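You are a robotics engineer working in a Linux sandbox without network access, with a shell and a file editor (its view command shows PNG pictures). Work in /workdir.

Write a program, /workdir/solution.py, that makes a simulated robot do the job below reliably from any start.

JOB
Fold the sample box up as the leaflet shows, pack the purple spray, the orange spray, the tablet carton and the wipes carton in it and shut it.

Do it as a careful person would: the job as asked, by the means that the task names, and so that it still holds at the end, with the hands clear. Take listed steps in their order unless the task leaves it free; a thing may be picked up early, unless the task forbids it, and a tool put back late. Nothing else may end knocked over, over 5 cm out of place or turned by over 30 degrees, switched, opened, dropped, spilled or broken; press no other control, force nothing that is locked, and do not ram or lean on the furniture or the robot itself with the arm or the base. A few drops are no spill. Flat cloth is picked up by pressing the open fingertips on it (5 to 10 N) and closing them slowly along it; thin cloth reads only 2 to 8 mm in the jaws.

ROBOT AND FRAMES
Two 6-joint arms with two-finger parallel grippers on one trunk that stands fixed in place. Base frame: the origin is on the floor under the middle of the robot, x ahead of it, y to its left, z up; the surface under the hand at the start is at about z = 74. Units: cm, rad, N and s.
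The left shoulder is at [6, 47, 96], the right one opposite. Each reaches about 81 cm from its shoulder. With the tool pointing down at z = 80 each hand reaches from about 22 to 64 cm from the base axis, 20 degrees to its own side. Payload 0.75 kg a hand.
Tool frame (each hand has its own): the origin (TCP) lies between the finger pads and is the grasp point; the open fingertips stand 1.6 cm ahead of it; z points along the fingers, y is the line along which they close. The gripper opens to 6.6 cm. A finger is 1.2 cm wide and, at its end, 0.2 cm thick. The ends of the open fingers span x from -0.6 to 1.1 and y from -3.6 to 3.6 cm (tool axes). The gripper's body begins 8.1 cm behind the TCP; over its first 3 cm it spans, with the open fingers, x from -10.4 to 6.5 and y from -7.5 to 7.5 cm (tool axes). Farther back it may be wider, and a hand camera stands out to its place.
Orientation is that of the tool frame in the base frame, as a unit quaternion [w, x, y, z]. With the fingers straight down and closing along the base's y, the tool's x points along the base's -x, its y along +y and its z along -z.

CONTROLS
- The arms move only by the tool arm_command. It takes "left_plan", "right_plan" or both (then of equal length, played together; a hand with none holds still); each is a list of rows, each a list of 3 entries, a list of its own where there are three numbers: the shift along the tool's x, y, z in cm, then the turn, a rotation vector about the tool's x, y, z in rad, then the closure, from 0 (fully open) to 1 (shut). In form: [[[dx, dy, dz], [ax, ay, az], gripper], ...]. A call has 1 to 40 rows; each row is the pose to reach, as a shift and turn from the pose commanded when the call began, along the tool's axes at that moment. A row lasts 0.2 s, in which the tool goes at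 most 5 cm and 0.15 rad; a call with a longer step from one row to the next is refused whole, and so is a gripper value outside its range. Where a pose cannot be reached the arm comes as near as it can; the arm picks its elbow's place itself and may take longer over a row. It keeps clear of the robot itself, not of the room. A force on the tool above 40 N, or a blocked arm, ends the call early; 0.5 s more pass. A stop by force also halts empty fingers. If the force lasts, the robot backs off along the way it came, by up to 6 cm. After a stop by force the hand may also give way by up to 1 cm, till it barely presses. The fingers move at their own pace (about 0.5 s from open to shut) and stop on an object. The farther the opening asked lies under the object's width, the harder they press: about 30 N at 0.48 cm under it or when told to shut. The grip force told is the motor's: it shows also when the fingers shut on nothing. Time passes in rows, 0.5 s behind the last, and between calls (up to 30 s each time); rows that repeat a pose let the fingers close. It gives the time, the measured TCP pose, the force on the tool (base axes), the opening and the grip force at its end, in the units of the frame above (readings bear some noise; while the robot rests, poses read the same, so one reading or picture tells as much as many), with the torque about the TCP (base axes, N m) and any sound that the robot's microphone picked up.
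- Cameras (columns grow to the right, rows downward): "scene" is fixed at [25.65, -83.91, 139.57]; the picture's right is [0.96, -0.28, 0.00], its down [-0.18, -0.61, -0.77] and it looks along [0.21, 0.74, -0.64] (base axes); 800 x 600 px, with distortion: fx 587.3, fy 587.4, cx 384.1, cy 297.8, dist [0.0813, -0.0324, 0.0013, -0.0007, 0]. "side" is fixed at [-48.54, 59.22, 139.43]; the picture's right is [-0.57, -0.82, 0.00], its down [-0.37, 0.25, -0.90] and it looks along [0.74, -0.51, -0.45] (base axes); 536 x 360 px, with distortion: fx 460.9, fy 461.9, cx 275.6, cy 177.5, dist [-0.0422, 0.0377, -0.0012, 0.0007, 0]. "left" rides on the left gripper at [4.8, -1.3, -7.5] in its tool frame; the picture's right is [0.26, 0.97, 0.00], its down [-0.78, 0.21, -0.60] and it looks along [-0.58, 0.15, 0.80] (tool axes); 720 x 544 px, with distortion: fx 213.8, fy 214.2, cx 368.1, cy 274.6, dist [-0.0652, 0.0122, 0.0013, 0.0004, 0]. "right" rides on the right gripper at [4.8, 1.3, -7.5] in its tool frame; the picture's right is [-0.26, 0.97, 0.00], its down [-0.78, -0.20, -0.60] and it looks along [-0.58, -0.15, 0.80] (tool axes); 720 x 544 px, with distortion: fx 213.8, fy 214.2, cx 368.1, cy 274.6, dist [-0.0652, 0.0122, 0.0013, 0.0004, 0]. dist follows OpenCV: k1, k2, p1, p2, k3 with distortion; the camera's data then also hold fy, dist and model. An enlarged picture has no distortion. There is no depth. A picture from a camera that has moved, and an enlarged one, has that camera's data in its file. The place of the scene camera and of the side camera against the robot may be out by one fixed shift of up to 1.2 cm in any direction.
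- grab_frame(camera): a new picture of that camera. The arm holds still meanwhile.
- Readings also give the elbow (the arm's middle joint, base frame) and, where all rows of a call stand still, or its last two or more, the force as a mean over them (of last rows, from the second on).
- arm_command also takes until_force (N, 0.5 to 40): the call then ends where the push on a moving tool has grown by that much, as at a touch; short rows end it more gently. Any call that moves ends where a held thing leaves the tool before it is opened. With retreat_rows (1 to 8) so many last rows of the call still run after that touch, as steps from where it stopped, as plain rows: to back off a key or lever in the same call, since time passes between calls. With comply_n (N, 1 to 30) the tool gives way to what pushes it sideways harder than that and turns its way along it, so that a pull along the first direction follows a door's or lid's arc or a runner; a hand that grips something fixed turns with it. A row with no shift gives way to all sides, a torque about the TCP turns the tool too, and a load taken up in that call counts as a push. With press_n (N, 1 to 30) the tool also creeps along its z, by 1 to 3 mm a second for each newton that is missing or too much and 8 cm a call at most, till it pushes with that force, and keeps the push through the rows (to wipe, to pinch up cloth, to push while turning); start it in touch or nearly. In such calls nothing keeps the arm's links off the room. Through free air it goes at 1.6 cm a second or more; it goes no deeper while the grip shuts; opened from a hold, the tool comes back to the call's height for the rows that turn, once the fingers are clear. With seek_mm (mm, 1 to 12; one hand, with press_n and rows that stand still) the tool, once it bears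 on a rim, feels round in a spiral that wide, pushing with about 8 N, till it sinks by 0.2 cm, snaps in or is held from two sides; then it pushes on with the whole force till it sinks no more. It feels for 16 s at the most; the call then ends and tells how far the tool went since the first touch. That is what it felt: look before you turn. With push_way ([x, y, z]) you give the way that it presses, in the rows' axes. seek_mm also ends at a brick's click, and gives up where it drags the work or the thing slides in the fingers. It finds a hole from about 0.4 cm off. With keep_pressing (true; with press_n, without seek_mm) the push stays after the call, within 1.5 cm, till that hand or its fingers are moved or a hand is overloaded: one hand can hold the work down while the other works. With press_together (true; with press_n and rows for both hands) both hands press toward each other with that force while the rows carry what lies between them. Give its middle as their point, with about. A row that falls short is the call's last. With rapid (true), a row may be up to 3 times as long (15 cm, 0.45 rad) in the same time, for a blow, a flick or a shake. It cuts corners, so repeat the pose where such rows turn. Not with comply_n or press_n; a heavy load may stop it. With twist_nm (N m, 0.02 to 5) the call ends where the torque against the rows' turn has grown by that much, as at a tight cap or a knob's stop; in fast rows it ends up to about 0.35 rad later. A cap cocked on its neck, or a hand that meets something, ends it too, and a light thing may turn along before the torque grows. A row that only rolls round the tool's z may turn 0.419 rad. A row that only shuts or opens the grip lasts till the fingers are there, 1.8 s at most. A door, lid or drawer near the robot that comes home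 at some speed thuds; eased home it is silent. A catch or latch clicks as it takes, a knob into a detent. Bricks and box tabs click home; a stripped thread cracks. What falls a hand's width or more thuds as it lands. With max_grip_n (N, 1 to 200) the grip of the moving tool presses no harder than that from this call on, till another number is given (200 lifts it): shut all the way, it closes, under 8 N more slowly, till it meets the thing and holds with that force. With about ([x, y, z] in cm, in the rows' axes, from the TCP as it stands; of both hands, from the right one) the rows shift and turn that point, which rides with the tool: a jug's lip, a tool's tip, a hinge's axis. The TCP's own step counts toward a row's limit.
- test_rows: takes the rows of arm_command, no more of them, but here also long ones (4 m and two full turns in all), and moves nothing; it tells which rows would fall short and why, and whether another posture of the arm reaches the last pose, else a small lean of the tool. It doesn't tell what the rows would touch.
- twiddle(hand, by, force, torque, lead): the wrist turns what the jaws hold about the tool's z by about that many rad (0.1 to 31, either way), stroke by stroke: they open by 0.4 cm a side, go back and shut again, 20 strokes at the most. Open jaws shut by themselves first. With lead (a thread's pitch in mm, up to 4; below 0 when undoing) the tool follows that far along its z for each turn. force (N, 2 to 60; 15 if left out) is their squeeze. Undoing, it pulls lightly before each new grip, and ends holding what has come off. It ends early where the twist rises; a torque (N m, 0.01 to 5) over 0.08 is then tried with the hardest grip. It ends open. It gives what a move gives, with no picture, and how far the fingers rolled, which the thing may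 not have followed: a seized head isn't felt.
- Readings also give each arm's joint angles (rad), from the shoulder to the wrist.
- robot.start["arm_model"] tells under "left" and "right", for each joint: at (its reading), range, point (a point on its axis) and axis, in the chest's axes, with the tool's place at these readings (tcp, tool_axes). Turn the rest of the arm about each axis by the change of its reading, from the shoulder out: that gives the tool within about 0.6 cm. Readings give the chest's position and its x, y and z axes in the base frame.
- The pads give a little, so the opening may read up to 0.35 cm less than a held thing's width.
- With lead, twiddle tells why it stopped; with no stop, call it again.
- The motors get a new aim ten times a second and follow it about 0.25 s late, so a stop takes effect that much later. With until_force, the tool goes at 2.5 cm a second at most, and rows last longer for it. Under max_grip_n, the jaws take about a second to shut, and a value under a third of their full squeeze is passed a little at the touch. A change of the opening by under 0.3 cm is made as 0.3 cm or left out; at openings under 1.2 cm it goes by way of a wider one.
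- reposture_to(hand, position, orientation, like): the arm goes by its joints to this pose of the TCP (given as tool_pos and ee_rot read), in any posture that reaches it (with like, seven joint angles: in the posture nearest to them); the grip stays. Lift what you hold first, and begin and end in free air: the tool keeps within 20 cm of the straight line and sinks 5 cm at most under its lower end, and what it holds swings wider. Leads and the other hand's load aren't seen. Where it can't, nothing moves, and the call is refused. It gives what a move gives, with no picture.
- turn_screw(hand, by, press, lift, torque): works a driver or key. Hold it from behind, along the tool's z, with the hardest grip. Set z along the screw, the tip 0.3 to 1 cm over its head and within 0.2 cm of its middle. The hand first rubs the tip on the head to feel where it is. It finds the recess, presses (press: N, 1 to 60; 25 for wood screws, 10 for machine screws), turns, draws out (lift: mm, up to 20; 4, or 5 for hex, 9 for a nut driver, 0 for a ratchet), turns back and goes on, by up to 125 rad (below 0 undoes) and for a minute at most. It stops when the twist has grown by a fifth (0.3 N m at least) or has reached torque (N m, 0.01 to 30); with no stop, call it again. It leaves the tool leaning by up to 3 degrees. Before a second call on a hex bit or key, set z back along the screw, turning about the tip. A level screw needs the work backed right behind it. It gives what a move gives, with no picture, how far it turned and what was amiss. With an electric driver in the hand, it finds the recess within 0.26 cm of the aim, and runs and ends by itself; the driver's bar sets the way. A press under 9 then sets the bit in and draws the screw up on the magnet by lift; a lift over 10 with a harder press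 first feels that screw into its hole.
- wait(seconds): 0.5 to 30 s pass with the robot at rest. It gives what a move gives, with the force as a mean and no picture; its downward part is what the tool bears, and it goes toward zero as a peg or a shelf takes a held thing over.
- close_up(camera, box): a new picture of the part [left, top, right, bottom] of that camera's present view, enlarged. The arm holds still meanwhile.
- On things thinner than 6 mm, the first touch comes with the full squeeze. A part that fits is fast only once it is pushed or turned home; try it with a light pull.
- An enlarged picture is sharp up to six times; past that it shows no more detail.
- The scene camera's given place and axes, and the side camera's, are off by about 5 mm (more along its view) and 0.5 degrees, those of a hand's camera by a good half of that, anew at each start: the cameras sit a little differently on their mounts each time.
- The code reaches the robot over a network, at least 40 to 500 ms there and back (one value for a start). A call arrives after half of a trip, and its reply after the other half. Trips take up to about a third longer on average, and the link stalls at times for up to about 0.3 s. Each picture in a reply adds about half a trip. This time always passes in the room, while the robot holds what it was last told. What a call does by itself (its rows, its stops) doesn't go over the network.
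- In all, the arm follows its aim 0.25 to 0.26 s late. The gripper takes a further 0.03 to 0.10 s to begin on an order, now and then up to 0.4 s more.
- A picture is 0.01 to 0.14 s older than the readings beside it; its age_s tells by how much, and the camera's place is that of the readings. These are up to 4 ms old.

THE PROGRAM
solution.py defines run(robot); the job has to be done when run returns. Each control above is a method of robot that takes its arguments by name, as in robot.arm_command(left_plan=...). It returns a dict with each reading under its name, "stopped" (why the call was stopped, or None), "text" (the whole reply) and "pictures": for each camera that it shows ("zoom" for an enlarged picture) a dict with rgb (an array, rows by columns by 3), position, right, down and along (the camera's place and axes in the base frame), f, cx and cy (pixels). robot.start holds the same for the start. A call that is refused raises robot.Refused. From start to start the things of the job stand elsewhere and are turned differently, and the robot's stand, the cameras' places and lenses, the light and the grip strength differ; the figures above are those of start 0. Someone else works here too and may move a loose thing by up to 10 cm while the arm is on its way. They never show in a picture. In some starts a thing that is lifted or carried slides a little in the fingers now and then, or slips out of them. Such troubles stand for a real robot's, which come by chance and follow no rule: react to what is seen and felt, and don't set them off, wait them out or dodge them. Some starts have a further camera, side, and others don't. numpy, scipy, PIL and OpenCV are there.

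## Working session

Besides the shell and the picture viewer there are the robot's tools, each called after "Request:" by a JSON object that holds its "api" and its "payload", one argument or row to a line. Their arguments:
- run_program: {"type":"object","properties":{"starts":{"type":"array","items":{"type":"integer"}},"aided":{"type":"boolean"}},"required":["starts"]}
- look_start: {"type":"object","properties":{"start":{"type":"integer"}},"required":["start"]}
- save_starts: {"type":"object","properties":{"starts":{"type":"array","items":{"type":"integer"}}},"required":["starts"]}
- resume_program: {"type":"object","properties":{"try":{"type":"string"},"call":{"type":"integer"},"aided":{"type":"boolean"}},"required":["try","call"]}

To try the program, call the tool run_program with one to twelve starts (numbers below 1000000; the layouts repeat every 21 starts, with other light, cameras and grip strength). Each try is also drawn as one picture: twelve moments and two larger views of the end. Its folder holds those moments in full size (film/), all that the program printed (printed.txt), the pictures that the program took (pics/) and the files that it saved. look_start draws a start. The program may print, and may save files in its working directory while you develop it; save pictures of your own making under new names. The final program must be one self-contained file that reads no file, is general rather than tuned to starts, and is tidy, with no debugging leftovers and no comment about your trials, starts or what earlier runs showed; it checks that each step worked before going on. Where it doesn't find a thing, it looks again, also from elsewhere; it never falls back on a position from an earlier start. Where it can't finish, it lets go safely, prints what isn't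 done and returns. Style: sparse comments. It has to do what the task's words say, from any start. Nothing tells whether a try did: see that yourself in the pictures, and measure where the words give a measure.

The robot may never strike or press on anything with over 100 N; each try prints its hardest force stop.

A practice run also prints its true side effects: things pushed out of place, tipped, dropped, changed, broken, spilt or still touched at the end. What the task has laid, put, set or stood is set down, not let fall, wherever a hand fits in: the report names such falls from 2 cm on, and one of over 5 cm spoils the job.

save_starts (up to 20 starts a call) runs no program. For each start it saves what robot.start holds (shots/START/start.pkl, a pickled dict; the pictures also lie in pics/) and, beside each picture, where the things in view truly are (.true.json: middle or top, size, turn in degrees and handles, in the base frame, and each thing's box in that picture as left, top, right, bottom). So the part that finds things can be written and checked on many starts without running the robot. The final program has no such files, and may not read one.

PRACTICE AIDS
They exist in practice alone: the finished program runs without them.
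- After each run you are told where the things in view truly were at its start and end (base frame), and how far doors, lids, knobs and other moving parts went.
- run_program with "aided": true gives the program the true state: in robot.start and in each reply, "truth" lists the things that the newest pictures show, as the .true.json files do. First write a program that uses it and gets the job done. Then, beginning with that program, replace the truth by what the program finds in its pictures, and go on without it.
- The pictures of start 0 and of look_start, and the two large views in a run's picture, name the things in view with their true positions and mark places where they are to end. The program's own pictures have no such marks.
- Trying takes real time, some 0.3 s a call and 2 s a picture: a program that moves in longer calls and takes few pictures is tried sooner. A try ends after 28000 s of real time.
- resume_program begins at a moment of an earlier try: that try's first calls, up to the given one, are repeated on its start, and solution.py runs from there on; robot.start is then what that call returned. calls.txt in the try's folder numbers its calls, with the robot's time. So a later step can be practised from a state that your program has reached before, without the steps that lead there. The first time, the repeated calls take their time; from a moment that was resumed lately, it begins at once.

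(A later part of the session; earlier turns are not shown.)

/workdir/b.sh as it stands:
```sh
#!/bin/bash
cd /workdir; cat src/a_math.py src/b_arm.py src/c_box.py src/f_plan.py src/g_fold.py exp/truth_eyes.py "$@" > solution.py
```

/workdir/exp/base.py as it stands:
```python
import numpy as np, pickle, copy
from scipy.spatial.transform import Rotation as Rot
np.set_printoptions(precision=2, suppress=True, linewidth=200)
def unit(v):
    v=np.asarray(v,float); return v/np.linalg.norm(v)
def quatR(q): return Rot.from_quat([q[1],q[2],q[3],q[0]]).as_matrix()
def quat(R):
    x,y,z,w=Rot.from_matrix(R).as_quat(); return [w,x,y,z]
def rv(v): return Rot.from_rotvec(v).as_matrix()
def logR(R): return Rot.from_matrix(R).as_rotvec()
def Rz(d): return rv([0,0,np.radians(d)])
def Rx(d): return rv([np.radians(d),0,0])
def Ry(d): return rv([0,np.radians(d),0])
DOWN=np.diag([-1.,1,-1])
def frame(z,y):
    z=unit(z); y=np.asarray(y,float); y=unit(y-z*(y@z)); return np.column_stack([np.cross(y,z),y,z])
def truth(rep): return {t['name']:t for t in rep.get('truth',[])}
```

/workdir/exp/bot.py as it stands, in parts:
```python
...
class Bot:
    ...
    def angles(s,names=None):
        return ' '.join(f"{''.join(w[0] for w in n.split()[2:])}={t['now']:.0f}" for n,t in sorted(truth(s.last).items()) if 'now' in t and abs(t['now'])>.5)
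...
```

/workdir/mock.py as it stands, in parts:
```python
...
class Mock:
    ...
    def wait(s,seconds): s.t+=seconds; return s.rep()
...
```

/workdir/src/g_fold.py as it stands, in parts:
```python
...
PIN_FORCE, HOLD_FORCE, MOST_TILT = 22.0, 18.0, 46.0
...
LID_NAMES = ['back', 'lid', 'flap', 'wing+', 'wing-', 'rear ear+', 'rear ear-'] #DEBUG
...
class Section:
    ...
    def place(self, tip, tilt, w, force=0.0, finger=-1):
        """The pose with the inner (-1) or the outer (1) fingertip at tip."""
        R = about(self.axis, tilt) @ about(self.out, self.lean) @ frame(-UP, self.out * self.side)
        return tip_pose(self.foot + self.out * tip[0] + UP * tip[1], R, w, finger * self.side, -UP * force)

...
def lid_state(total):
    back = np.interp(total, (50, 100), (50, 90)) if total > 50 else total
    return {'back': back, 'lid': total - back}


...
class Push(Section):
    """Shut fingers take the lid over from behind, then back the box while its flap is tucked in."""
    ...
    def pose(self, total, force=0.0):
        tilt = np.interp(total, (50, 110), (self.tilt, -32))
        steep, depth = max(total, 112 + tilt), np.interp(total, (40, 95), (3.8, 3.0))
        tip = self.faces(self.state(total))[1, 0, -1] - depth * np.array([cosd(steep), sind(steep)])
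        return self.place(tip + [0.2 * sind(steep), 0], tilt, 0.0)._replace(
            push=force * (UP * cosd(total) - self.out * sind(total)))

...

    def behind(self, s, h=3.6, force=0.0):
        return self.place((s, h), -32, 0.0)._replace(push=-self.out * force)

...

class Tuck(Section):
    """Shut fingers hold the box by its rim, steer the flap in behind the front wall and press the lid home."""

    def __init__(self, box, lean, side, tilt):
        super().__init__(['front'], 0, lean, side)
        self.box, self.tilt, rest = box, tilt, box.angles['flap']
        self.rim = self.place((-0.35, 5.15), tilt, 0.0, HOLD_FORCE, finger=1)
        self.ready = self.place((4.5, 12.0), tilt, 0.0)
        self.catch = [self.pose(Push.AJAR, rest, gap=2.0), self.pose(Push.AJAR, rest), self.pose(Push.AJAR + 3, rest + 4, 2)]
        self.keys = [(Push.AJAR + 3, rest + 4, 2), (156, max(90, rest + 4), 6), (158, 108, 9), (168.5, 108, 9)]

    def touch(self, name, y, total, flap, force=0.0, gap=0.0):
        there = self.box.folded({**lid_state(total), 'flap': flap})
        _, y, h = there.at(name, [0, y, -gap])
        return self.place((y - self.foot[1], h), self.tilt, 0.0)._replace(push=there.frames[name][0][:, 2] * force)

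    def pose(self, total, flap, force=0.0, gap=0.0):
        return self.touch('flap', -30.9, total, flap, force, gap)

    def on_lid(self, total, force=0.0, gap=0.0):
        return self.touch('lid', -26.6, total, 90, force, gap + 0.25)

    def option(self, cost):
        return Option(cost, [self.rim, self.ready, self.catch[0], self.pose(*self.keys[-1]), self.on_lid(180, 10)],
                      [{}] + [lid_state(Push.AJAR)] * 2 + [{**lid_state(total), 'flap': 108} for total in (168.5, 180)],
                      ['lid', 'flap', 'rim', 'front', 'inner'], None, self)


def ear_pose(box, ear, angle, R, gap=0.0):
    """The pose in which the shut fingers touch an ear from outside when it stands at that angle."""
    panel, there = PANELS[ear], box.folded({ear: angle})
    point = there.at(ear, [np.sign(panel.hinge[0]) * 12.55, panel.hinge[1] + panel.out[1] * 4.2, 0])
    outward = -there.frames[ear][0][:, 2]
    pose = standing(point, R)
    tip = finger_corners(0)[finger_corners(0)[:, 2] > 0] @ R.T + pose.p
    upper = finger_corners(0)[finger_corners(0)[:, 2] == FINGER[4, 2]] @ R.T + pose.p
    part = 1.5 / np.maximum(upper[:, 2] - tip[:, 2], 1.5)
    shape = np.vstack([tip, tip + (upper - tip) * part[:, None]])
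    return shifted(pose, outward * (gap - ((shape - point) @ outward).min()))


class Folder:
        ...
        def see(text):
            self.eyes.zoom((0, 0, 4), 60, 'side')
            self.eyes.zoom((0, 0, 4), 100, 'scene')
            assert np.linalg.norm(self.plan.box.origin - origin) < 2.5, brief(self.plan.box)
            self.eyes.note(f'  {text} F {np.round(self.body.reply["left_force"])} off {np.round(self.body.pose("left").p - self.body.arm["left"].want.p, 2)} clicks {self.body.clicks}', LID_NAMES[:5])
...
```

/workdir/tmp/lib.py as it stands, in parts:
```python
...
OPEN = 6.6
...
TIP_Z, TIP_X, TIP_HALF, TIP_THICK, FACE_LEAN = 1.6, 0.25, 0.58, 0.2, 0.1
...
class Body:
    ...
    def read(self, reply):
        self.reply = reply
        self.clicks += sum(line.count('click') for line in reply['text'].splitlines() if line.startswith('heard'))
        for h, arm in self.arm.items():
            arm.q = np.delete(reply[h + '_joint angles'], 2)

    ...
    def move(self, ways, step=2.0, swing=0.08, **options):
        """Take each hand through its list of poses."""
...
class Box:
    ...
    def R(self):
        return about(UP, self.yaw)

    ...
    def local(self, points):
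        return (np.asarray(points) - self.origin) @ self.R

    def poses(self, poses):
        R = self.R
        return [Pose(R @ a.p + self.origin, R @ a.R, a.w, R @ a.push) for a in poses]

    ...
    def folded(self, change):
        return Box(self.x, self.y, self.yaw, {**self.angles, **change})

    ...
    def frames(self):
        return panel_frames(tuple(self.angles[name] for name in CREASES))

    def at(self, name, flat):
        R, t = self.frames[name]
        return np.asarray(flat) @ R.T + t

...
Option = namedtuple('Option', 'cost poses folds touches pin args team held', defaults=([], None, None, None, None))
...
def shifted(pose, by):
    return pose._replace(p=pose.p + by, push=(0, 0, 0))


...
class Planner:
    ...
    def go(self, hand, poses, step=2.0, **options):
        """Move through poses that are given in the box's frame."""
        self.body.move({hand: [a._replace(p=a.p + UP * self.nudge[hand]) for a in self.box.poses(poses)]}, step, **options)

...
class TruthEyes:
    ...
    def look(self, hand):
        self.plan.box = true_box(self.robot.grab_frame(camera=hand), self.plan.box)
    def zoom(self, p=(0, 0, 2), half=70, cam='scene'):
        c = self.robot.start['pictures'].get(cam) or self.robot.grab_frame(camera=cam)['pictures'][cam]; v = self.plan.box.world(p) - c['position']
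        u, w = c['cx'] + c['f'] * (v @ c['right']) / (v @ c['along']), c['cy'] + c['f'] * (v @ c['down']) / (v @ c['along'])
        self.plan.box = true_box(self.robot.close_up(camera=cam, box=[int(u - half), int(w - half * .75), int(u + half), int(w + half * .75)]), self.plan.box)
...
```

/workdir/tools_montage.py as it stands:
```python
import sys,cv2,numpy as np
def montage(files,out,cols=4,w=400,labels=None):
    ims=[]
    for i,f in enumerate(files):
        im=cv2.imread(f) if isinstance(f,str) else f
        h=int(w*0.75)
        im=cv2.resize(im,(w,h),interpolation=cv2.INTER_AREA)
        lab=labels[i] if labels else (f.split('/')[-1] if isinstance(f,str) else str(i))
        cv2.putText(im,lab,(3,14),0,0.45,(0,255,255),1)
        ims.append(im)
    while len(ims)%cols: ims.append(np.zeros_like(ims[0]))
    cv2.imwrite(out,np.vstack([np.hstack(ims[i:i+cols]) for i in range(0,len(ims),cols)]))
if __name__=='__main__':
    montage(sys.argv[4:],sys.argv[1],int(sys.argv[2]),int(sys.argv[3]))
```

```bash
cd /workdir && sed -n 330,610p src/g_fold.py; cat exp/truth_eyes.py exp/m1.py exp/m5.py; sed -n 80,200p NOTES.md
```

```text
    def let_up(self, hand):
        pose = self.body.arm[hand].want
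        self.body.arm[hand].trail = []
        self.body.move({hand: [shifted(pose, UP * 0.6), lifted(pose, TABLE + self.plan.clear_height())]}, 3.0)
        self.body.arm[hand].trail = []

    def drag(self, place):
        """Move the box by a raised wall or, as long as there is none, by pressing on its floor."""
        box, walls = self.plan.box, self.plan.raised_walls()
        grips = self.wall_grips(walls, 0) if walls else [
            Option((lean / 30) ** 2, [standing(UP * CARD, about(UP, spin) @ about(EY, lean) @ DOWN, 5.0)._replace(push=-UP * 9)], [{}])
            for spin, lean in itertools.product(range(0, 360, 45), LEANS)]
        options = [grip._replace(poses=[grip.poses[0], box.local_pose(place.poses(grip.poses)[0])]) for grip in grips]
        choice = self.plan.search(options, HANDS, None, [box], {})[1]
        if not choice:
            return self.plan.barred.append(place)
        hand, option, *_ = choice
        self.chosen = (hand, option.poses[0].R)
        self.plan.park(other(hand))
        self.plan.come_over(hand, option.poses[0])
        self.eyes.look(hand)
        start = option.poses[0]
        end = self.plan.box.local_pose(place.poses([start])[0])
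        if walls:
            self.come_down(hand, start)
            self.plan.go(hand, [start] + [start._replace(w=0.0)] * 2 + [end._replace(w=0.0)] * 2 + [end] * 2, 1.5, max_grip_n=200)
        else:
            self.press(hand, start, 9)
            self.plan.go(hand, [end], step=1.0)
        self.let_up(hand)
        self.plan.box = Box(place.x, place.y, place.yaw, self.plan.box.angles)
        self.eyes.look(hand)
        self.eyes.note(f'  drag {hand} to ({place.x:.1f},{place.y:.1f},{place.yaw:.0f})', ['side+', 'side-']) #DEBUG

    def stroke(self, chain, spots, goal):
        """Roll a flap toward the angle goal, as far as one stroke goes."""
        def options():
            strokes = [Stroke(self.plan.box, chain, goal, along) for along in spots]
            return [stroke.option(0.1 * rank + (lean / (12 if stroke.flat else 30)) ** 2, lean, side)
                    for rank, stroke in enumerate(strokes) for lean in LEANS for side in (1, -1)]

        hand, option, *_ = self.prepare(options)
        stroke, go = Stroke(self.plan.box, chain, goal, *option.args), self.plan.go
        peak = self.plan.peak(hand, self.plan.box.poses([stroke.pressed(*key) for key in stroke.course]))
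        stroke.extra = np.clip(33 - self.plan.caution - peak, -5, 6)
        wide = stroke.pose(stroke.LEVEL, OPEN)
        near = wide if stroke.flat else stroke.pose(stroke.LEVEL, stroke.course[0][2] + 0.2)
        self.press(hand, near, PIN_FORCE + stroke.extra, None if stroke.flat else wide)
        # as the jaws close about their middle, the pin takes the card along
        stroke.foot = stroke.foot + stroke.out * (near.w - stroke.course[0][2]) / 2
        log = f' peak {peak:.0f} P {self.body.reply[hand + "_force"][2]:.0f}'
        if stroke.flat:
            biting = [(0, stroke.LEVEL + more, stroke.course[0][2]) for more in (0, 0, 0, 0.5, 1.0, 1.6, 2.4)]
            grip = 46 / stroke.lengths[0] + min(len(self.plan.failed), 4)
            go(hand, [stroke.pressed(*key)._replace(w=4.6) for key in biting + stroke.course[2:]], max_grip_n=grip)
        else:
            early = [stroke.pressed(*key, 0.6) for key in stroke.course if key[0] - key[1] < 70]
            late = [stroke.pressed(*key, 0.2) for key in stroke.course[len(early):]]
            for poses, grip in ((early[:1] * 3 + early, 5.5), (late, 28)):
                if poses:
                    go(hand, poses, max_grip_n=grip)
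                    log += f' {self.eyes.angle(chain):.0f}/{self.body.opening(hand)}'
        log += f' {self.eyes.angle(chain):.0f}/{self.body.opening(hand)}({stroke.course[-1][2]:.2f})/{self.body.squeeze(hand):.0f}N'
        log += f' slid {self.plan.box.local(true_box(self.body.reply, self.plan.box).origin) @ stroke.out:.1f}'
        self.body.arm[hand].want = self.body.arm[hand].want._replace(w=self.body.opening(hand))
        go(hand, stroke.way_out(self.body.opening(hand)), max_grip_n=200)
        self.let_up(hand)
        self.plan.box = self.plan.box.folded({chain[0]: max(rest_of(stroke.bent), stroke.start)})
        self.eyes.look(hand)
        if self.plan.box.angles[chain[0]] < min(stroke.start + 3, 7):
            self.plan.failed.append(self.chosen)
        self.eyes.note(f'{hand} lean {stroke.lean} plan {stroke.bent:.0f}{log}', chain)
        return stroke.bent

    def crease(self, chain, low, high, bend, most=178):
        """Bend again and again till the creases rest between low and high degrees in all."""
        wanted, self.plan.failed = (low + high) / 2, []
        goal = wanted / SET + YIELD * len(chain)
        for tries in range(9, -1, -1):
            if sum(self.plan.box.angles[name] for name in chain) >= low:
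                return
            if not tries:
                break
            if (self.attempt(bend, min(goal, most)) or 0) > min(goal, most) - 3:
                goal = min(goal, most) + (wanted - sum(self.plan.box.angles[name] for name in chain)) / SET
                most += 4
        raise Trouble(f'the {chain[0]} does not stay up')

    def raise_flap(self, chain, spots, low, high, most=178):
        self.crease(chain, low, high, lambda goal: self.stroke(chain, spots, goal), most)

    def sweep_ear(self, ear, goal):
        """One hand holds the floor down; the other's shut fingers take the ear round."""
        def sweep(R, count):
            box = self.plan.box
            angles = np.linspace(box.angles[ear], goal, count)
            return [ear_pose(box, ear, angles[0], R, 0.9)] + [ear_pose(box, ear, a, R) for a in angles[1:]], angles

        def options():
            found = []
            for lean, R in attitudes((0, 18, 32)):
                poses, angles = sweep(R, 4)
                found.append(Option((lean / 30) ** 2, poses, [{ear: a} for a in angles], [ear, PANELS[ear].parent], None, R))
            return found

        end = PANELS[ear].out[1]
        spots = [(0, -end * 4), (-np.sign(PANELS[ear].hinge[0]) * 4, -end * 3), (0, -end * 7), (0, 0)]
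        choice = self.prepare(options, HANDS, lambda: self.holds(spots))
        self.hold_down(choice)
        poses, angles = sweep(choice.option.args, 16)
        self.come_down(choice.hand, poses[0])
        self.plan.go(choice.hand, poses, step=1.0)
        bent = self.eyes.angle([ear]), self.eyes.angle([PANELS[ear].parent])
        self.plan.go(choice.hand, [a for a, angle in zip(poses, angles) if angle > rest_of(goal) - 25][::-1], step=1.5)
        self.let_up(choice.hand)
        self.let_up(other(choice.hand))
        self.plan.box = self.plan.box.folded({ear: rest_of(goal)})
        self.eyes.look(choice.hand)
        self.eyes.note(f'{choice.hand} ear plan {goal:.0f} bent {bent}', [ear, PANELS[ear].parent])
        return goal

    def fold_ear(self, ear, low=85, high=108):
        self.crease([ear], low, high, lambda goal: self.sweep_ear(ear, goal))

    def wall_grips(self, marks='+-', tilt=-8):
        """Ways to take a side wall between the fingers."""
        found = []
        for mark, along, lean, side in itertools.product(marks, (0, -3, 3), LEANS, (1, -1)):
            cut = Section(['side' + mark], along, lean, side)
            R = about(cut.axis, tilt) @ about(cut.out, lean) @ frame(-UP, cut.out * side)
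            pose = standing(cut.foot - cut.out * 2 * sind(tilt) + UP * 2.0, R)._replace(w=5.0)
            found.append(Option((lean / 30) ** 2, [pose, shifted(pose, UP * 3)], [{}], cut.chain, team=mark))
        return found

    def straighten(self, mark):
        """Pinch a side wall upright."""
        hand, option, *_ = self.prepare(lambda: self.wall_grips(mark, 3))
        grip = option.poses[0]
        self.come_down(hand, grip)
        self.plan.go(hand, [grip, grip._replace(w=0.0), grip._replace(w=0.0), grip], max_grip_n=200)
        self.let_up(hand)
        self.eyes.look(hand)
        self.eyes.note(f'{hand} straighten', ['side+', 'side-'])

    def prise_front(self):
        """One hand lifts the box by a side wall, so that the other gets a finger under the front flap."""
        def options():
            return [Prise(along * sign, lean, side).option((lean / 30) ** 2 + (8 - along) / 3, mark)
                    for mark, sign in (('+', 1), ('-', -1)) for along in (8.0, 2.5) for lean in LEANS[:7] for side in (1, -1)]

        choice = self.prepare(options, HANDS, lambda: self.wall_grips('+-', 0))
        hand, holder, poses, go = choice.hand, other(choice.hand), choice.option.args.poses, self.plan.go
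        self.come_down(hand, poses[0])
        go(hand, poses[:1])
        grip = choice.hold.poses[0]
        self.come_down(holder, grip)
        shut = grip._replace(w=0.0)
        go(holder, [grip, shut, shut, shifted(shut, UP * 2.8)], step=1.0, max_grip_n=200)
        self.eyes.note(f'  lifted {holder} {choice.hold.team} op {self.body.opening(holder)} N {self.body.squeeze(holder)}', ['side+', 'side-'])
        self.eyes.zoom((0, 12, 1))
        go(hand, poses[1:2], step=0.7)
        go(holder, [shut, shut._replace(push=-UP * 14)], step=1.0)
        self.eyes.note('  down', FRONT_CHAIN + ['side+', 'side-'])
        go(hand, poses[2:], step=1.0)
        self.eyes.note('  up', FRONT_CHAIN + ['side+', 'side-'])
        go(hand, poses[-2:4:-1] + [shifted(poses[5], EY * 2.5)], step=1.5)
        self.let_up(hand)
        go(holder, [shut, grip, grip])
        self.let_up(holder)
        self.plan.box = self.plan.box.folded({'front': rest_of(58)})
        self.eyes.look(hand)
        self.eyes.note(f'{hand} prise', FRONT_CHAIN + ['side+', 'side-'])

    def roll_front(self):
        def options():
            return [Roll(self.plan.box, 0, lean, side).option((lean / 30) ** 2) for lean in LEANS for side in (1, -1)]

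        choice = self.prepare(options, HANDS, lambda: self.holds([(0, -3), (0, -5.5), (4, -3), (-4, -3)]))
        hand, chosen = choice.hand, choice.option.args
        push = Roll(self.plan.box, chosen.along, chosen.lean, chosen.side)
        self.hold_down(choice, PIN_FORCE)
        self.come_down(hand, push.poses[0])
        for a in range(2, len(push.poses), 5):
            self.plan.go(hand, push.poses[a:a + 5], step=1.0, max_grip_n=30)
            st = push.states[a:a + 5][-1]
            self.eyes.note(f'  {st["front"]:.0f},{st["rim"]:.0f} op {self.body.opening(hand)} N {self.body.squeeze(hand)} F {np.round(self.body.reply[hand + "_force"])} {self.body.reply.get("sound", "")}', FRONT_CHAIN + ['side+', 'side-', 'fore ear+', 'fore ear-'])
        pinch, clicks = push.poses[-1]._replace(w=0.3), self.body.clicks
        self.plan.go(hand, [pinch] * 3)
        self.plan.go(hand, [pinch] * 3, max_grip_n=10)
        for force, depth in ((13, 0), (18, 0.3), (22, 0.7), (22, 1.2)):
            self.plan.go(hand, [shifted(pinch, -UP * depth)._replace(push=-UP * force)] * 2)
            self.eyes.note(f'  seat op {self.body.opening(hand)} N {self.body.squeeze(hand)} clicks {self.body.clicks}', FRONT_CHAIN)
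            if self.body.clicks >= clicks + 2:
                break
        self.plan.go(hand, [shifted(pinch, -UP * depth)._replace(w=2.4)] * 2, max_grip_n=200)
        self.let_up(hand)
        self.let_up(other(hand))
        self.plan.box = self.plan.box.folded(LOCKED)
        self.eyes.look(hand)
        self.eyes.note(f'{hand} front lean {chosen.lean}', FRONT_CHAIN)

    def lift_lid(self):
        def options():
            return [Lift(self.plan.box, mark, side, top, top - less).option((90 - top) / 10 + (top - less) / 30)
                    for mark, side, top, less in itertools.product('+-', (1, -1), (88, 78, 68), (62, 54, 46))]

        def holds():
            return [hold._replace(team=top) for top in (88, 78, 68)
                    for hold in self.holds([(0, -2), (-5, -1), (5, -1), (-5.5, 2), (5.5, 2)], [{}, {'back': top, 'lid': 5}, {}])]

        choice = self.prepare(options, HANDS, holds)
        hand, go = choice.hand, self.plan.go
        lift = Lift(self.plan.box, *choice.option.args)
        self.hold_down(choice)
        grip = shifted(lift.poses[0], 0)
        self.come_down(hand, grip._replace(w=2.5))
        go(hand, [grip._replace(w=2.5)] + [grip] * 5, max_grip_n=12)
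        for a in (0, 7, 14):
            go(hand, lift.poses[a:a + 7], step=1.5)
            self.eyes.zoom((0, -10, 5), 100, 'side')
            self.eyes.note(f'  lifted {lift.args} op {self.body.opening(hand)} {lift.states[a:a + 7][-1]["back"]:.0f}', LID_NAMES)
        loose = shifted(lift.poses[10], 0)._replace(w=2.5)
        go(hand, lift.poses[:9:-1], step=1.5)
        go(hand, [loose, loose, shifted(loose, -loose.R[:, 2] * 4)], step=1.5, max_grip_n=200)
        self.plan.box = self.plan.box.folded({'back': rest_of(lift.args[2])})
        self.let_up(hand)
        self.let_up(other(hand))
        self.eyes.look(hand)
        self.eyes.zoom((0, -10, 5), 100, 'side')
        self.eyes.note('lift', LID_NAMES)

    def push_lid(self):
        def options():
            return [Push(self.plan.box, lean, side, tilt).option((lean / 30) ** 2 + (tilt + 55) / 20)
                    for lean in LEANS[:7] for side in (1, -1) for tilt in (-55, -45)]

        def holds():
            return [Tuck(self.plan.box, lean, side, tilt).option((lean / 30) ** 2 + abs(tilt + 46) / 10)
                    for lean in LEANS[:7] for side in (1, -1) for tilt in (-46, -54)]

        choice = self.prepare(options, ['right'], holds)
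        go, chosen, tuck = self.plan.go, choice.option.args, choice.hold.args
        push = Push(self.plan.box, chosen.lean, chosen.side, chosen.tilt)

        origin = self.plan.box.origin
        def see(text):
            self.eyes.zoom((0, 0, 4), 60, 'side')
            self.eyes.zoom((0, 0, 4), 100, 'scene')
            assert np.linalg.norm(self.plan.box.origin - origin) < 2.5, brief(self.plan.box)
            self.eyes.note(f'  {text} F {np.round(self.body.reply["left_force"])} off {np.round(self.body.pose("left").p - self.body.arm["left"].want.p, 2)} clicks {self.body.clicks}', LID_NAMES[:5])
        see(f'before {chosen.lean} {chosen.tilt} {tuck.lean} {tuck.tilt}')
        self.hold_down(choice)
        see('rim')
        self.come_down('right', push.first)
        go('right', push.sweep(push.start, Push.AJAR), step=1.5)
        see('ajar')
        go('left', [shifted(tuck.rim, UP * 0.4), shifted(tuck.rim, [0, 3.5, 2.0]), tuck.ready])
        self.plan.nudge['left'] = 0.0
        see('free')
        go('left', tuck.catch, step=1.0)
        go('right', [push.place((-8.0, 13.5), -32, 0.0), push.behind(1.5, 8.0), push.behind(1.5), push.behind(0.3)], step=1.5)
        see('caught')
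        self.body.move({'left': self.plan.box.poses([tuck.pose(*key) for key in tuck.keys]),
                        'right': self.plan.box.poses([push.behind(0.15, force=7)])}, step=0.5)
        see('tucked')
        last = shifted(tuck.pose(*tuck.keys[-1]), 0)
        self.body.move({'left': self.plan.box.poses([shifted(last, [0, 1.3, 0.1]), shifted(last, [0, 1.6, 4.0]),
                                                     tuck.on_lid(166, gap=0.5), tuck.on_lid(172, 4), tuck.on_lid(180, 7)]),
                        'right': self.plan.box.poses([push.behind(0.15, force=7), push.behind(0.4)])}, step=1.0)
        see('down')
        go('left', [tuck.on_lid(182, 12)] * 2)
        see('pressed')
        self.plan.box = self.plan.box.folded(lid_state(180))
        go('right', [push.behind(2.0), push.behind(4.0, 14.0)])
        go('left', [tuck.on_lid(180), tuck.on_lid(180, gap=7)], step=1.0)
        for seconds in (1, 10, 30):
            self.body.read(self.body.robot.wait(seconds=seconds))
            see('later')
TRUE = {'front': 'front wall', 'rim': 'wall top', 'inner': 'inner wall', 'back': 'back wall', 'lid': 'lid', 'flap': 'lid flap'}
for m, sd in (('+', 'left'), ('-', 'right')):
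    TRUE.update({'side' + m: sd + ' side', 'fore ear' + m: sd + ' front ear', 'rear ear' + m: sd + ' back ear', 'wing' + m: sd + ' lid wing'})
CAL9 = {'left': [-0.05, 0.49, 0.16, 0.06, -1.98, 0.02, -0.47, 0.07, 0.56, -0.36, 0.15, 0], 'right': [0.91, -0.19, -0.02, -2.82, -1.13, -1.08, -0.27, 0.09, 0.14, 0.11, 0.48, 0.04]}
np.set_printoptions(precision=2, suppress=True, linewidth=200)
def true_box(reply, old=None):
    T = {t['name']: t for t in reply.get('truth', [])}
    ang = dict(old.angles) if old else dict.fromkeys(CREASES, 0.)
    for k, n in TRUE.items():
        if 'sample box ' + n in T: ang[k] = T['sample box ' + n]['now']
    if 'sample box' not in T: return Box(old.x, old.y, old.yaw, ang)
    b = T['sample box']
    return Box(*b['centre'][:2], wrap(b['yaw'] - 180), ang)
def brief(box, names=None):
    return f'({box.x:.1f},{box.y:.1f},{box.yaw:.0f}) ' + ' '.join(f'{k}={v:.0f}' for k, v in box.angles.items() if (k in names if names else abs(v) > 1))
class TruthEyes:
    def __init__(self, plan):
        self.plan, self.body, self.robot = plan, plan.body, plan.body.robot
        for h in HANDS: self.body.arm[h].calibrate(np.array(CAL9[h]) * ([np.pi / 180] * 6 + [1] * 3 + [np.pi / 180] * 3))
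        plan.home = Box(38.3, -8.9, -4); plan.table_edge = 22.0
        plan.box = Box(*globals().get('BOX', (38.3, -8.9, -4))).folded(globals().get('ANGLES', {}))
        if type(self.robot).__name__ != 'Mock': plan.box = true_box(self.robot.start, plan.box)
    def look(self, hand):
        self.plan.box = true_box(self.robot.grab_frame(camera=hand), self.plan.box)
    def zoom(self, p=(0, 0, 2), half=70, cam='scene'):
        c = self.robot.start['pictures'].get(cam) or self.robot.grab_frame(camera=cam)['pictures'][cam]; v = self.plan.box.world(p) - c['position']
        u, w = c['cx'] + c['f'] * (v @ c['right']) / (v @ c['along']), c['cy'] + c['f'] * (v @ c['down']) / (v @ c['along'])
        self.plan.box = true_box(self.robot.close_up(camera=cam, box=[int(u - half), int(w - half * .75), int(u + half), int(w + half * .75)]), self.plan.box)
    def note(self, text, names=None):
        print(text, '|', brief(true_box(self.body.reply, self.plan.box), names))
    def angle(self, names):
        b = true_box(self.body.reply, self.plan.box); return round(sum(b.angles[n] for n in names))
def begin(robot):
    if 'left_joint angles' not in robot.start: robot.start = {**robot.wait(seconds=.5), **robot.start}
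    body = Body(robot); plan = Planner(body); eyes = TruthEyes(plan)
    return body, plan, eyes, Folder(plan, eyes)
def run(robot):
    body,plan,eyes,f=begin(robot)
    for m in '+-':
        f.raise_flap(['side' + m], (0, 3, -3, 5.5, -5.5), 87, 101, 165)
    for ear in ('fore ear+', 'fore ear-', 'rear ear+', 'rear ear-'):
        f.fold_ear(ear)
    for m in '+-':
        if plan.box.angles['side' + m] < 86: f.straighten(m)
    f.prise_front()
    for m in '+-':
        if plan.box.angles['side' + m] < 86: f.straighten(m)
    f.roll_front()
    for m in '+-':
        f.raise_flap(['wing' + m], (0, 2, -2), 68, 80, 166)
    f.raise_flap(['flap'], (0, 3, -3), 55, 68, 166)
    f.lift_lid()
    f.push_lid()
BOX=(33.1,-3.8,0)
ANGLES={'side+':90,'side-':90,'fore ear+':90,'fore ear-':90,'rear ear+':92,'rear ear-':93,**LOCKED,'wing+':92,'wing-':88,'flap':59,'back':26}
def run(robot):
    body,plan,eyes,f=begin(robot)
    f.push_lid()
```

```bash
cd /workdir && ls runs/083_start9/pics | tail -30; tail -25 runs/083_start9/calls.txt | cut -c1-220
```

```text
1080_zoom.json
1080_zoom.png
1081_scene.json
1081_scene.png
1082_zoom.json
1082_zoom.png
1085_side.json
1085_side.png
1086_zoom.json
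1086_zoom.png
1087_scene.json
1087_scene.png
1088_zoom.json
1088_zoom.png
1093_side.json
1093_side.png
1094_zoom.json
1094_zoom.png
1095_scene.json
1095_scene.png
1096_zoom.json
1096_zoom.png
1099_side.json
1099_side.png
1100_zoom.json
1100_zoom.png
1101_scene.json
1101_scene.png
1102_zoom.json
1102_zoom.png
1018 1227.8 s arm_command
1019 1227.9 s grab_frame
1020 1228.0 s close_up
1021 1228.2 s grab_frame
1022 1228.3 s close_up
1023 1228.5 s test_rows
1024 1230.9 s arm_command
1025 1231.0 s grab_frame
1026 1231.2 s close_up
1027 1231.3 s grab_frame
1028 1231.5 s close_up
1029 1231.7 s test_rows
1030 1234.0 s arm_command
1031 1234.2 s test_rows
1032 1237.8 s arm_command
1033 1237.9 s grab_frame
1034 1238.0 s close_up
1035 1238.2 s grab_frame
1036 1238.3 s close_up
1037 1238.5 s test_rows
1038 1242.1 s arm_command
1039 1242.2 s grab_frame
1040 1242.3 s close_up
1041 1242.5 s grab_frame
1042 1242.7 s close_up
```

```bash
cd /workdir && cd runs/083_start9/pics && python3 ../../../tools_montage.py /workdir/tmp/m.png 3 520 1080_zoom.png 1086_zoom.png 1094_zoom.png 1096_zoom.png 1100_zoom.png 1102_zoom.png
```

```text
(no output)
```

View /workdir/tmp/m.png

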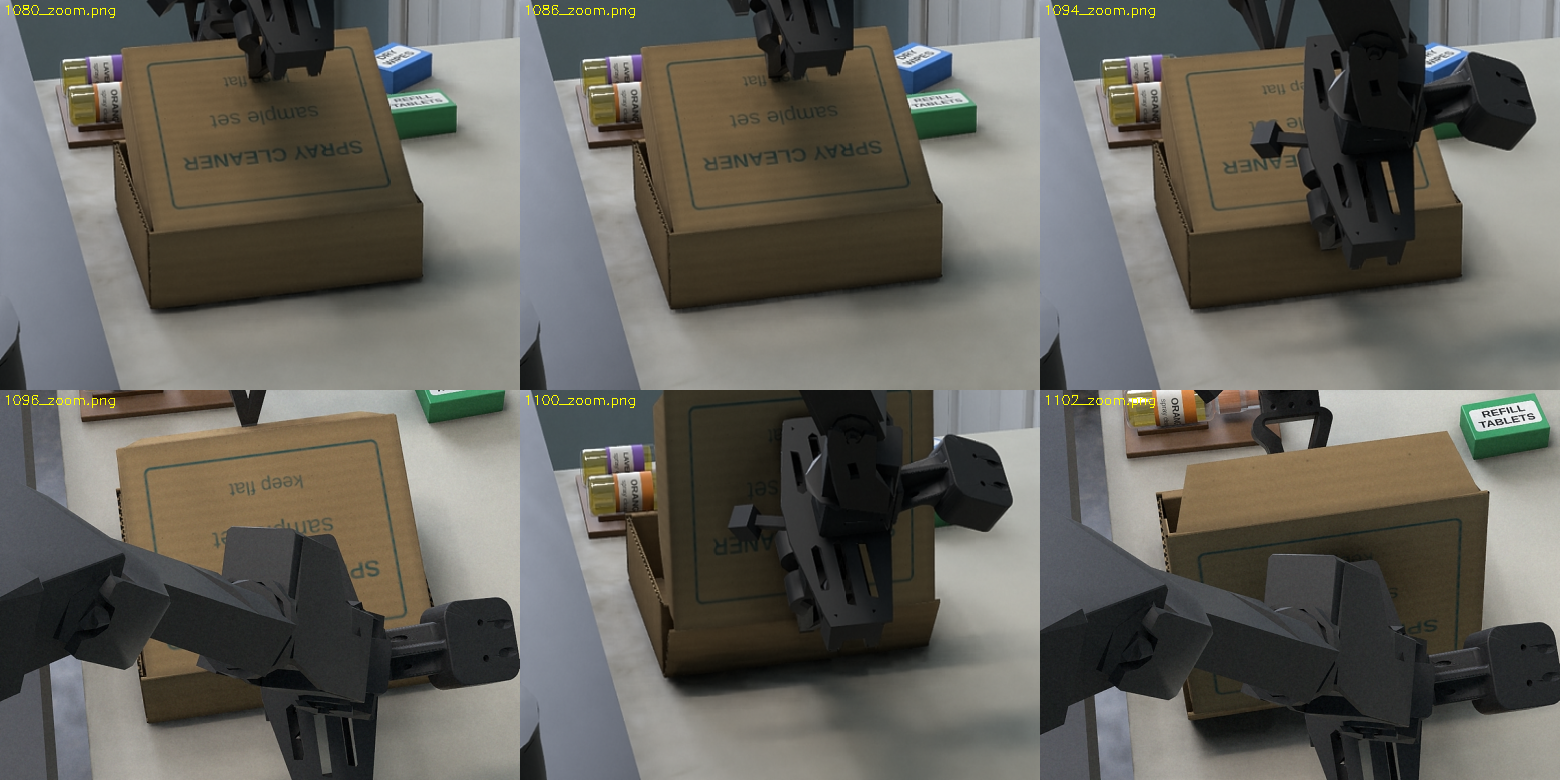

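```bash
cd /workdir
python3 - <<'EOF'
import re
s=open('src/g_fold.py').read()
a=s.index('class Tuck(Section):'); b=s.index('def ear_pose')
s=s[:a]+'''class Tuck(Section):
    """The hand holds the box by its rim, then straddles the lid's edge and steers the flap in behind the front wall."""
    TILT, SPAN, ON_FLAP = -29, 3.5, -30.6

    def __init__(self, box, lean, side, tilt):
        super().__init__(['front'], 0, lean, side)
        self.box, self.tilt, rest = box, tilt, box.angles['flap']
        self.rim = self.place((-0.35, 5.15), tilt, 0.0, HOLD_FORCE, finger=1)
        self.ready = self.place((4.0, 13.0), -40, self.SPAN, finger=1)
        self.catch = [self.pose(Push.AJAR, rest, gap=2.0), self.pose(Push.AJAR, rest), self.pose(Push.AJAR + 2, rest + 4, 2)]
        self.keys = [(Push.AJAR + 2, rest + 4, 2), (156, max(85, rest + 4), 7), (159, 108, 12), (168, 108, 12)]

    def pose(self, total, flap, force=0.0, gap=0.0):
        there = self.box.folded({**lid_state(total), 'flap': flap})
        _, y, h = there.at('flap', [0, self.ON_FLAP, -gap - TIP_THICK])
        return self.place((y - self.foot[1], h), self.TILT, self.SPAN, finger=1)._replace(push=there.frames['flap'][0][:, 2] * force)

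    def on_lid(self, total, force=0.0, gap=0.0):
        _, y, h = self.box.folded(lid_state(total)).at('lid', [0, -25.3, -gap - 0.1])
        return self.place((y - self.foot[1], h), self.TILT, OPEN, force)

    def option(self, cost):
        return Option(cost, [self.rim, self.ready, self.catch[0], self.pose(*self.keys[-1]), self.on_lid(180, 10)],
                      [{}] + [lid_state(Push.AJAR)] * 2 + [{**lid_state(total), 'flap': 108} for total in (168, 180)],
                      ['lid', 'flap', 'rim', 'front', 'inner'], None, self)


'''+s[b:]
s=s.replace("np.interp(total, (40, 95), (3.8, 3.0))","np.interp(total, (40, 95, 118), (3.8, 3.0, 6.0))")
s=s.replace("def behind(self, s, h=3.6, force=0.0):","def behind(self, s, h=4.2, force=0.0):")
a=s.index("        go('right', [push.place((-8.0, 13.5)")
s=s[:a]+'''        go('right', [push.place((-5.0, 12.0), -32, 0.0), push.behind(1.5, 8.0), push.behind(1.5), push.behind(0.3)], step=1.5)
        see('caught')
        for key in tuck.keys[1:]:
            self.body.move({'left': self.plan.box.poses([tuck.pose(*key)]),
                            'right': self.plan.box.poses([push.behind(0.15, force=key[2] * 0.9)])}, step=0.5)
            see(f'tuck {key} {np.round(self.body.pose("right").p - self.body.arm["right"].want.p, 2)}')
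        self.body.move({'left': self.plan.box.poses([tuck.on_lid(169, 3)] * 3),
                        'right': self.plan.box.poses([push.behind(0.3)])}, step=1.0)
        see('let go')
        go('left', [tuck.on_lid(180, 7)], step=1.0)
        see('down')
        go('left', [tuck.on_lid(182, 12)] * 2)
        see('pressed')
        self.plan.box = self.plan.box.folded(lid_state(180))
        go('right', [push.behind(2.0), push.behind(4.0, 14.0)])
        go('left', [tuck.on_lid(180), tuck.on_lid(180, gap=7)], step=1.0)
        for seconds in (1, 10, 30):
            self.body.read(self.body.robot.wait(seconds=seconds))
            see('later')
'''
s=s.replace('''        def see(text):
            self.eyes.zoom((0, 0, 4), 60, 'side')
            self.eyes.zoom((0, 0, 4), 100, 'scene')
''','''        def see(text):
            keep = self.plan.box
            self.eyes.zoom((0, 0, 4), 60, 'side')
            self.eyes.zoom((0, 0, 4), 100, 'scene')
            self.eyes.look('left')
''').replace('''clicks {self.body.clicks}', LID_NAMES[:5])
        see(f'before''','''clicks {self.body.clicks}', LID_NAMES[:5])
            self.plan.box = keep
        see(f'before''')
open('src/g_fold.py','w').write(s)
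EOF
./b.sh exp/m5.py && python3 mock.py 9 | tail -30
```

```text
  before 0 -55 0 -46 F [0 0 0] off [-0.03  0.08  1.03] clicks 0 | (33.1,-3.8,0) back=26 lid=0 flap=59 wing+=92 wing-=88
  rim F [0 0 0] off [-0.69  0.88 -2.37] clicks 0 | (33.1,-3.8,0) back=26 lid=0 flap=59 wing+=92 wing-=88
  ajar F [0 0 0] off [-0.69  0.88 -2.37] clicks 0 | (33.1,-3.8,0) back=26 lid=0 flap=59 wing+=92 wing-=88
  free F [0 0 0] off [ 0.22 -0.53  1.57] clicks 0 | (33.1,-3.8,0) back=26 lid=0 flap=59 wing+=92 wing-=88
  caught F [0 0 0] off [-0.09  0.25 -1.25] clicks 0 | (33.1,-3.8,0) back=26 lid=0 flap=59 wing+=92 wing-=88
  tuck (156, 85, 7) [-0.    0.66 -0.22] F [0 0 0] off [-0.68 -0.18 -1.26] clicks 0 | (33.1,-3.8,0) back=26 lid=0 flap=59 wing+=92 wing-=88
  tuck (159, 108, 12) [-0.16  0.87  0.66] F [0 0 0] off [-0.34 -1.07  1.09] clicks 0 | (33.1,-3.8,0) back=26 lid=0 flap=59 wing+=92 wing-=88
  tuck (168, 108, 12) [-0.16  0.87  0.66] F [0 0 0] off [-0.21 -1.2   1.44] clicks 0 | (33.1,-3.8,0) back=26 lid=0 flap=59 wing+=92 wing-=88
  let go F [0 0 0] off [0.26 0.03 0.88] clicks 0 | (33.1,-3.8,0) back=26 lid=0 flap=59 wing+=92 wing-=88
  down F [0 0 0] off [-0.47  0.89 -2.06] clicks 0 | (33.1,-3.8,0) back=26 lid=0 flap=59 wing+=92 wing-=88
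  pressed F [0 0 0] off [-0.43  0.52 -1.38] clicks 0 | (33.1,-3.8,0) back=26 lid=0 flap=59 wing+=92 wing-=88
  later F [0 0 0] off [ 0.28 -0.63  1.88] clicks 0 | (33.1,-3.8,0) back=90 lid=90 flap=59 wing+=92 wing-=88
  later F [0 0 0] off [ 0.28 -0.63  1.88] clicks 0 | (33.1,-3.8,0) back=90 lid=90 flap=59 wing+=92 wing-=88
  later F [0 0 0] off [ 0.28 -0.63  1.88] clicks 0 | (33.1,-3.8,0) back=90 lid=90 flap=59 wing+=92 wing-=88
mock ok 98.0 25
```

Request:
{"api": "resume_program", "payload": {
  "try": "082_start9",
  "call": 990,
  "aided": true
}}

```text
start 9: the program crashed; ended at 1251 s after 81 calls; force stops 1, the hardest at 40 N; side effects: sample box lid is still touched; sample box flap is still touched; picture: runs/084_start9/film.png
truly, at the start (base frame, cm): sample box middle [38.3, -8.9, 74.1], turned 176.0 degrees; purple spray middle [27.6, 26.2, 76.1], turned -92.0 degrees; sample box inside top [38.3, -9.1, 74.3], turned 176.0 degrees; orange spray middle [27.4, 19.8, 76.1], turned -92.0 degrees; tablet carton middle [50.3, 14.1, 75.1], turned 4.0 degrees; wipes carton middle [51.7, 25.2, 75.0], turned 37.0 degrees; bottle rest middle [27.4, 23.0, 74.6], turned -92.0 degrees; sample box right side middle [26.3, -8.1, 74.1], turned to 0.0 degrees (shut 90.0, open 0.0); sample box right front ear middle [27.0, 2.6, 74.1], turned to -0.0 degrees (shut 90.0, open 0.0); sample box inner wall middle [39.4, 7.0, 74.1], turned to 0.0 degrees (shut 90.0, open 0.0); sample box right back ear middle [25.6, -18.6, 74.1], turned to 0.0 degrees (shut 90.0, open 0.0); sample box front wall middle [39.0, 1.6, 74.1], turned to -0.0 degrees (shut 90.0, open 0.0); sample box wall top middle [39.2, 4.4, 74.1], turned to -0.0 degrees (shut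 90.0, open 0.0); sample box back wall middle [37.6, -19.5, 74.1], turned to -0.0 degrees (shut 90.0, open 0.0); sample box left side middle [50.3, -9.7, 74.1], turned to 0.0 degrees (shut 90.0, open 0.0); sample box right lid wing middle [25.9, -29.1, 74.1], turned to 0.0 degrees (shut 90.0, open 0.0)
truly, at the end (base frame, cm): sample box middle [33.7, -2.2, 74.1], turned -180.0 degrees; purple spray middle [27.6, 26.2, 76.1], turned -92.0 degrees; orange spray middle [27.4, 19.8, 76.1], turned -92.0 degrees; tablet carton middle [50.3, 14.1, 75.1], turned 4.0 degrees; wipes carton middle [51.7, 25.2, 75.0], turned 37.0 degrees; sample box lid flap middle [33.6, 5.1, 82.4], turned to 74.9 degrees (shut 90.0, open 0.0); sample box wall top middle [33.6, 5.6, 78.9], turned to 94.0 degrees (shut 90.0, open 0.0); sample box back wall middle [33.7, -10.4, 76.6], turned to 89.4 degrees (shut 90.0, open 0.0); sample box inner wall middle [33.6, 5.2, 76.5], turned to 85.1 degrees (shut 90.0, open 0.0); sample box front wall middle [33.6, 6.0, 76.6], turned to 89.5 degrees (shut 90.0, open 0.0); sample box lid middle [33.7, -3.2, 81.5], turned to 71.4 degrees (shut 90.0, open 0.0); sample box right back ear middle [26.7, -9.9, 76.5], turned to 92.6 degrees (shut 90.0, open 0.0); sample box right front ear middle [26.9, 5.6, 76.5], turned to 89.6 degrees (shut 90.0, open 0.0); sample box left lid wing middle [42.8, -2.3, 79.8], turned to 92.5 degrees (shut 90.0, open 0.0); sample box right lid wing middle [24.4, -2.3, 79.8], turned to 88.4 degrees (shut 90.0, open 0.0); sample box left side middle [43.3, -2.2, 76.6], turned to 90.5 degrees (shut 90.0, open 0.0)
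truly, parts that move: sample box right side turns from 90 (shut) to 0 (open) degrees: 0 at the start, 0 to 90.1 on the way, 90.1 at the end; sample box right front ear turns from 90 (shut) to 0 (open) degrees: -0 at the start, -0 to 90 on the way, 89.6 at the end; sample box inner wall turns from 90 (shut) to 0 (open) degrees: 0 at the start, 0 to 99 on the way, 85.1 at the end; sample box right back ear turns from 90 (shut) to 0 (open) degrees: 0 at the start, 0 to 92.6 on the way, 92.6 at the end; sample box front wall turns from 90 (shut) to 0 (open) degrees: -0 at the start, -0 to 90.5 on the way, 89.5 at the end; sample box wall top turns from 90 (shut) to 0 (open) degrees: -0 at the start, -0 to 94 on the way, 94 at the end; sample box back wall turns from 90 (shut) to 0 (open) degrees: -0 at the start, -0 to 90.6 on the way, 89.4 at the end; sample box left side turns from 90 (shut) to 0 (open) degrees: 0 at the start, 0 to 90.5 on the way, 90.5 at the end
  before 0 -45 0 -46 F [ 12. -11.  -6.] off [ 0.02  0.05 -0.14] clicks 0 | (33.1,-3.8,0) back=26 lid=-1 flap=59 wing+=92 wing-=88
  rim F [ 6. -3. 13.] off [ 0.27 -0.05 -0.03] clicks 0 | (33.2,-3.9,0) back=26 lid=-1 flap=59 wing+=92 wing-=88
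  ajar F [ 3. -2. 14.] off [ 0.25 -0.    0.  ] clicks 0 | (33.1,-3.8,0) back=91 lid=61 flap=59 wing+=92 wing-=88
  free F [-2.  0. -9.] off [-0.13 -0.06  0.11] clicks 0 | (33.1,-3.8,0) back=91 lid=61 flap=59 wing+=92 wing-=88
  caught F [ 1. -1.  5.] off [-0.08  0.23 -0.55] clicks 0 | (33.1,-3.8,0) back=91 lid=64 flap=60 wing+=92 wing-=88
  tuck (156, 85, 7) [ 0.06  0.27 -0.05] F [1. 2. 7.] off [-0.22  0.05 -0.62] clicks 0 | (33.1,-3.7,1) back=91 lid=67 flap=88 wing+=92 wing-=88
  tuck (159, 108, 12) [-0.04  0.44  0.07] F [-5.  9. -2.] off [-0.28 -0.53  0.44] clicks 0 | (33.0,-3.4,0) back=89 lid=67 flap=120 wing+=92 wing-=88
  tuck (168, 108, 12) [-0.26  0.56  0.05] F [-2.  2. -2.] off [-0.21 -0.89  1.02] clicks 0 | (33.1,-3.3,0) back=91 lid=72 flap=131 wing+=92 wing-=88
  let go F [  9. -13.   3.] off [ 0.03 -0.51  1.18] clicks 0 | (33.3,-1.9,0) back=91 lid=70 flap=81 wing+=92 wing-=88
Traceback (most recent call last):
  File "solution.py", line 1301, in run
    f.push_lid()
    ~~~~~~~~~~^^
  File "solution.py", line 1251, in push_lid
    go('left', [tuck.on_lid(180, 7)], step=1.0)
    ~~^^^^^^^^^^^^^^^^^^^^^^^^^^^^^^^^^^^^^^^^^
  File "solution.py", line 617, in go
    self.body.move({hand: [a._replace(p=a.p + UP * self.nudge[hand]) for a in self.box.poses(poses)]}, step, **options)
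    ~~~~~~~~~~~~~~^^^^^^^^^^^^^^^^^^^^^^^^^^^^^^^^^^^^^^^^^^^^^^^^^^^^^^^^^^^^^^^^^^^^^^^^^^^^^^^^^^^^^^^^^^^^^^^^^^^^^
  File "solution.py", line 248, in move
    self.send({h: [aim[h] for aim in aims[1:n + 1]] for h in ways}, options)
    ~~~~~~~~~^^^^^^^^^^^^^^^^^^^^^^^^^^^^^^^^^^^^^^^^^^^^^^^^^^^^^^^^^^^^^^^
  File "solution.py", line 269, in send
    raise Stopped(f"{self.reply['stopped'].split(' (the readings')[0].split(';')[0]}, of {len(next(iter(aims.values())))} rows")
<run_path>.Stopped: stopped in row 3 (left hand): the force on the tool passed its limit at 40 N, of 3 rows
```

```bash
cd /workdir
python3 - <<'EOF'
s=open('src/g_fold.py').read()
s=s.replace("(156, max(85, rest + 4), 7), (159, 108, 12), (168, 108, 12)]","(155, max(85, rest + 4), 4), (158, 104, 6), (168, 104, 6)]")
a=s.index("        for key in tuck.keys[1:]:")
b=s.index("        see('let go')")
s=s[:a]+'''        trim = np.zeros(3)
        for key in tuck.keys[1:]:
            pose = tuck.pose(*key)
            for _ in range(3):
                self.body.move({'left': self.plan.box.poses([pose._replace(p=pose.p + trim)]),
                                'right': self.plan.box.poses([push.behind(0.15, force=key[2] * 0.6)])}, step=0.5)
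                miss = pose.p - self.plan.box.local(self.body.pose('left').p)
                print('   miss', miss)
                if np.linalg.norm(miss[1:]) < 0.2:
                    break
                trim = np.clip(trim + 0.7 * miss * [0, 1, 1], -1, 1)
            see(f'tuck {key} {np.round(self.body.pose("right").p - self.body.arm["right"].want.p, 2)}')
        loose = shifted(pose, trim + tuck.side * pose.R[:, 1] * (OPEN - pose.w) / 2)._replace(w=OPEN)
        self.body.move({'left': self.plan.box.poses([loose] * 3), 'right': self.plan.box.poses([push.behind(0.3)])}, step=0.5)
'''+s[b:]
open('src/g_fold.py','w').write(s)
EOF
./b.sh exp/m5.py && python3 mock.py 9 | tail -3
```

```text
  later F [0 0 0] off [ 0.28 -0.63  1.88] clicks 0 | (33.1,-3.8,0) back=90 lid=90 flap=59 wing+=92 wing-=88
  later F [0 0 0] off [ 0.28 -0.63  1.88] clicks 0 | (33.1,-3.8,0) back=90 lid=90 flap=59 wing+=92 wing-=88
mock ok 106.20000000000002 31
```

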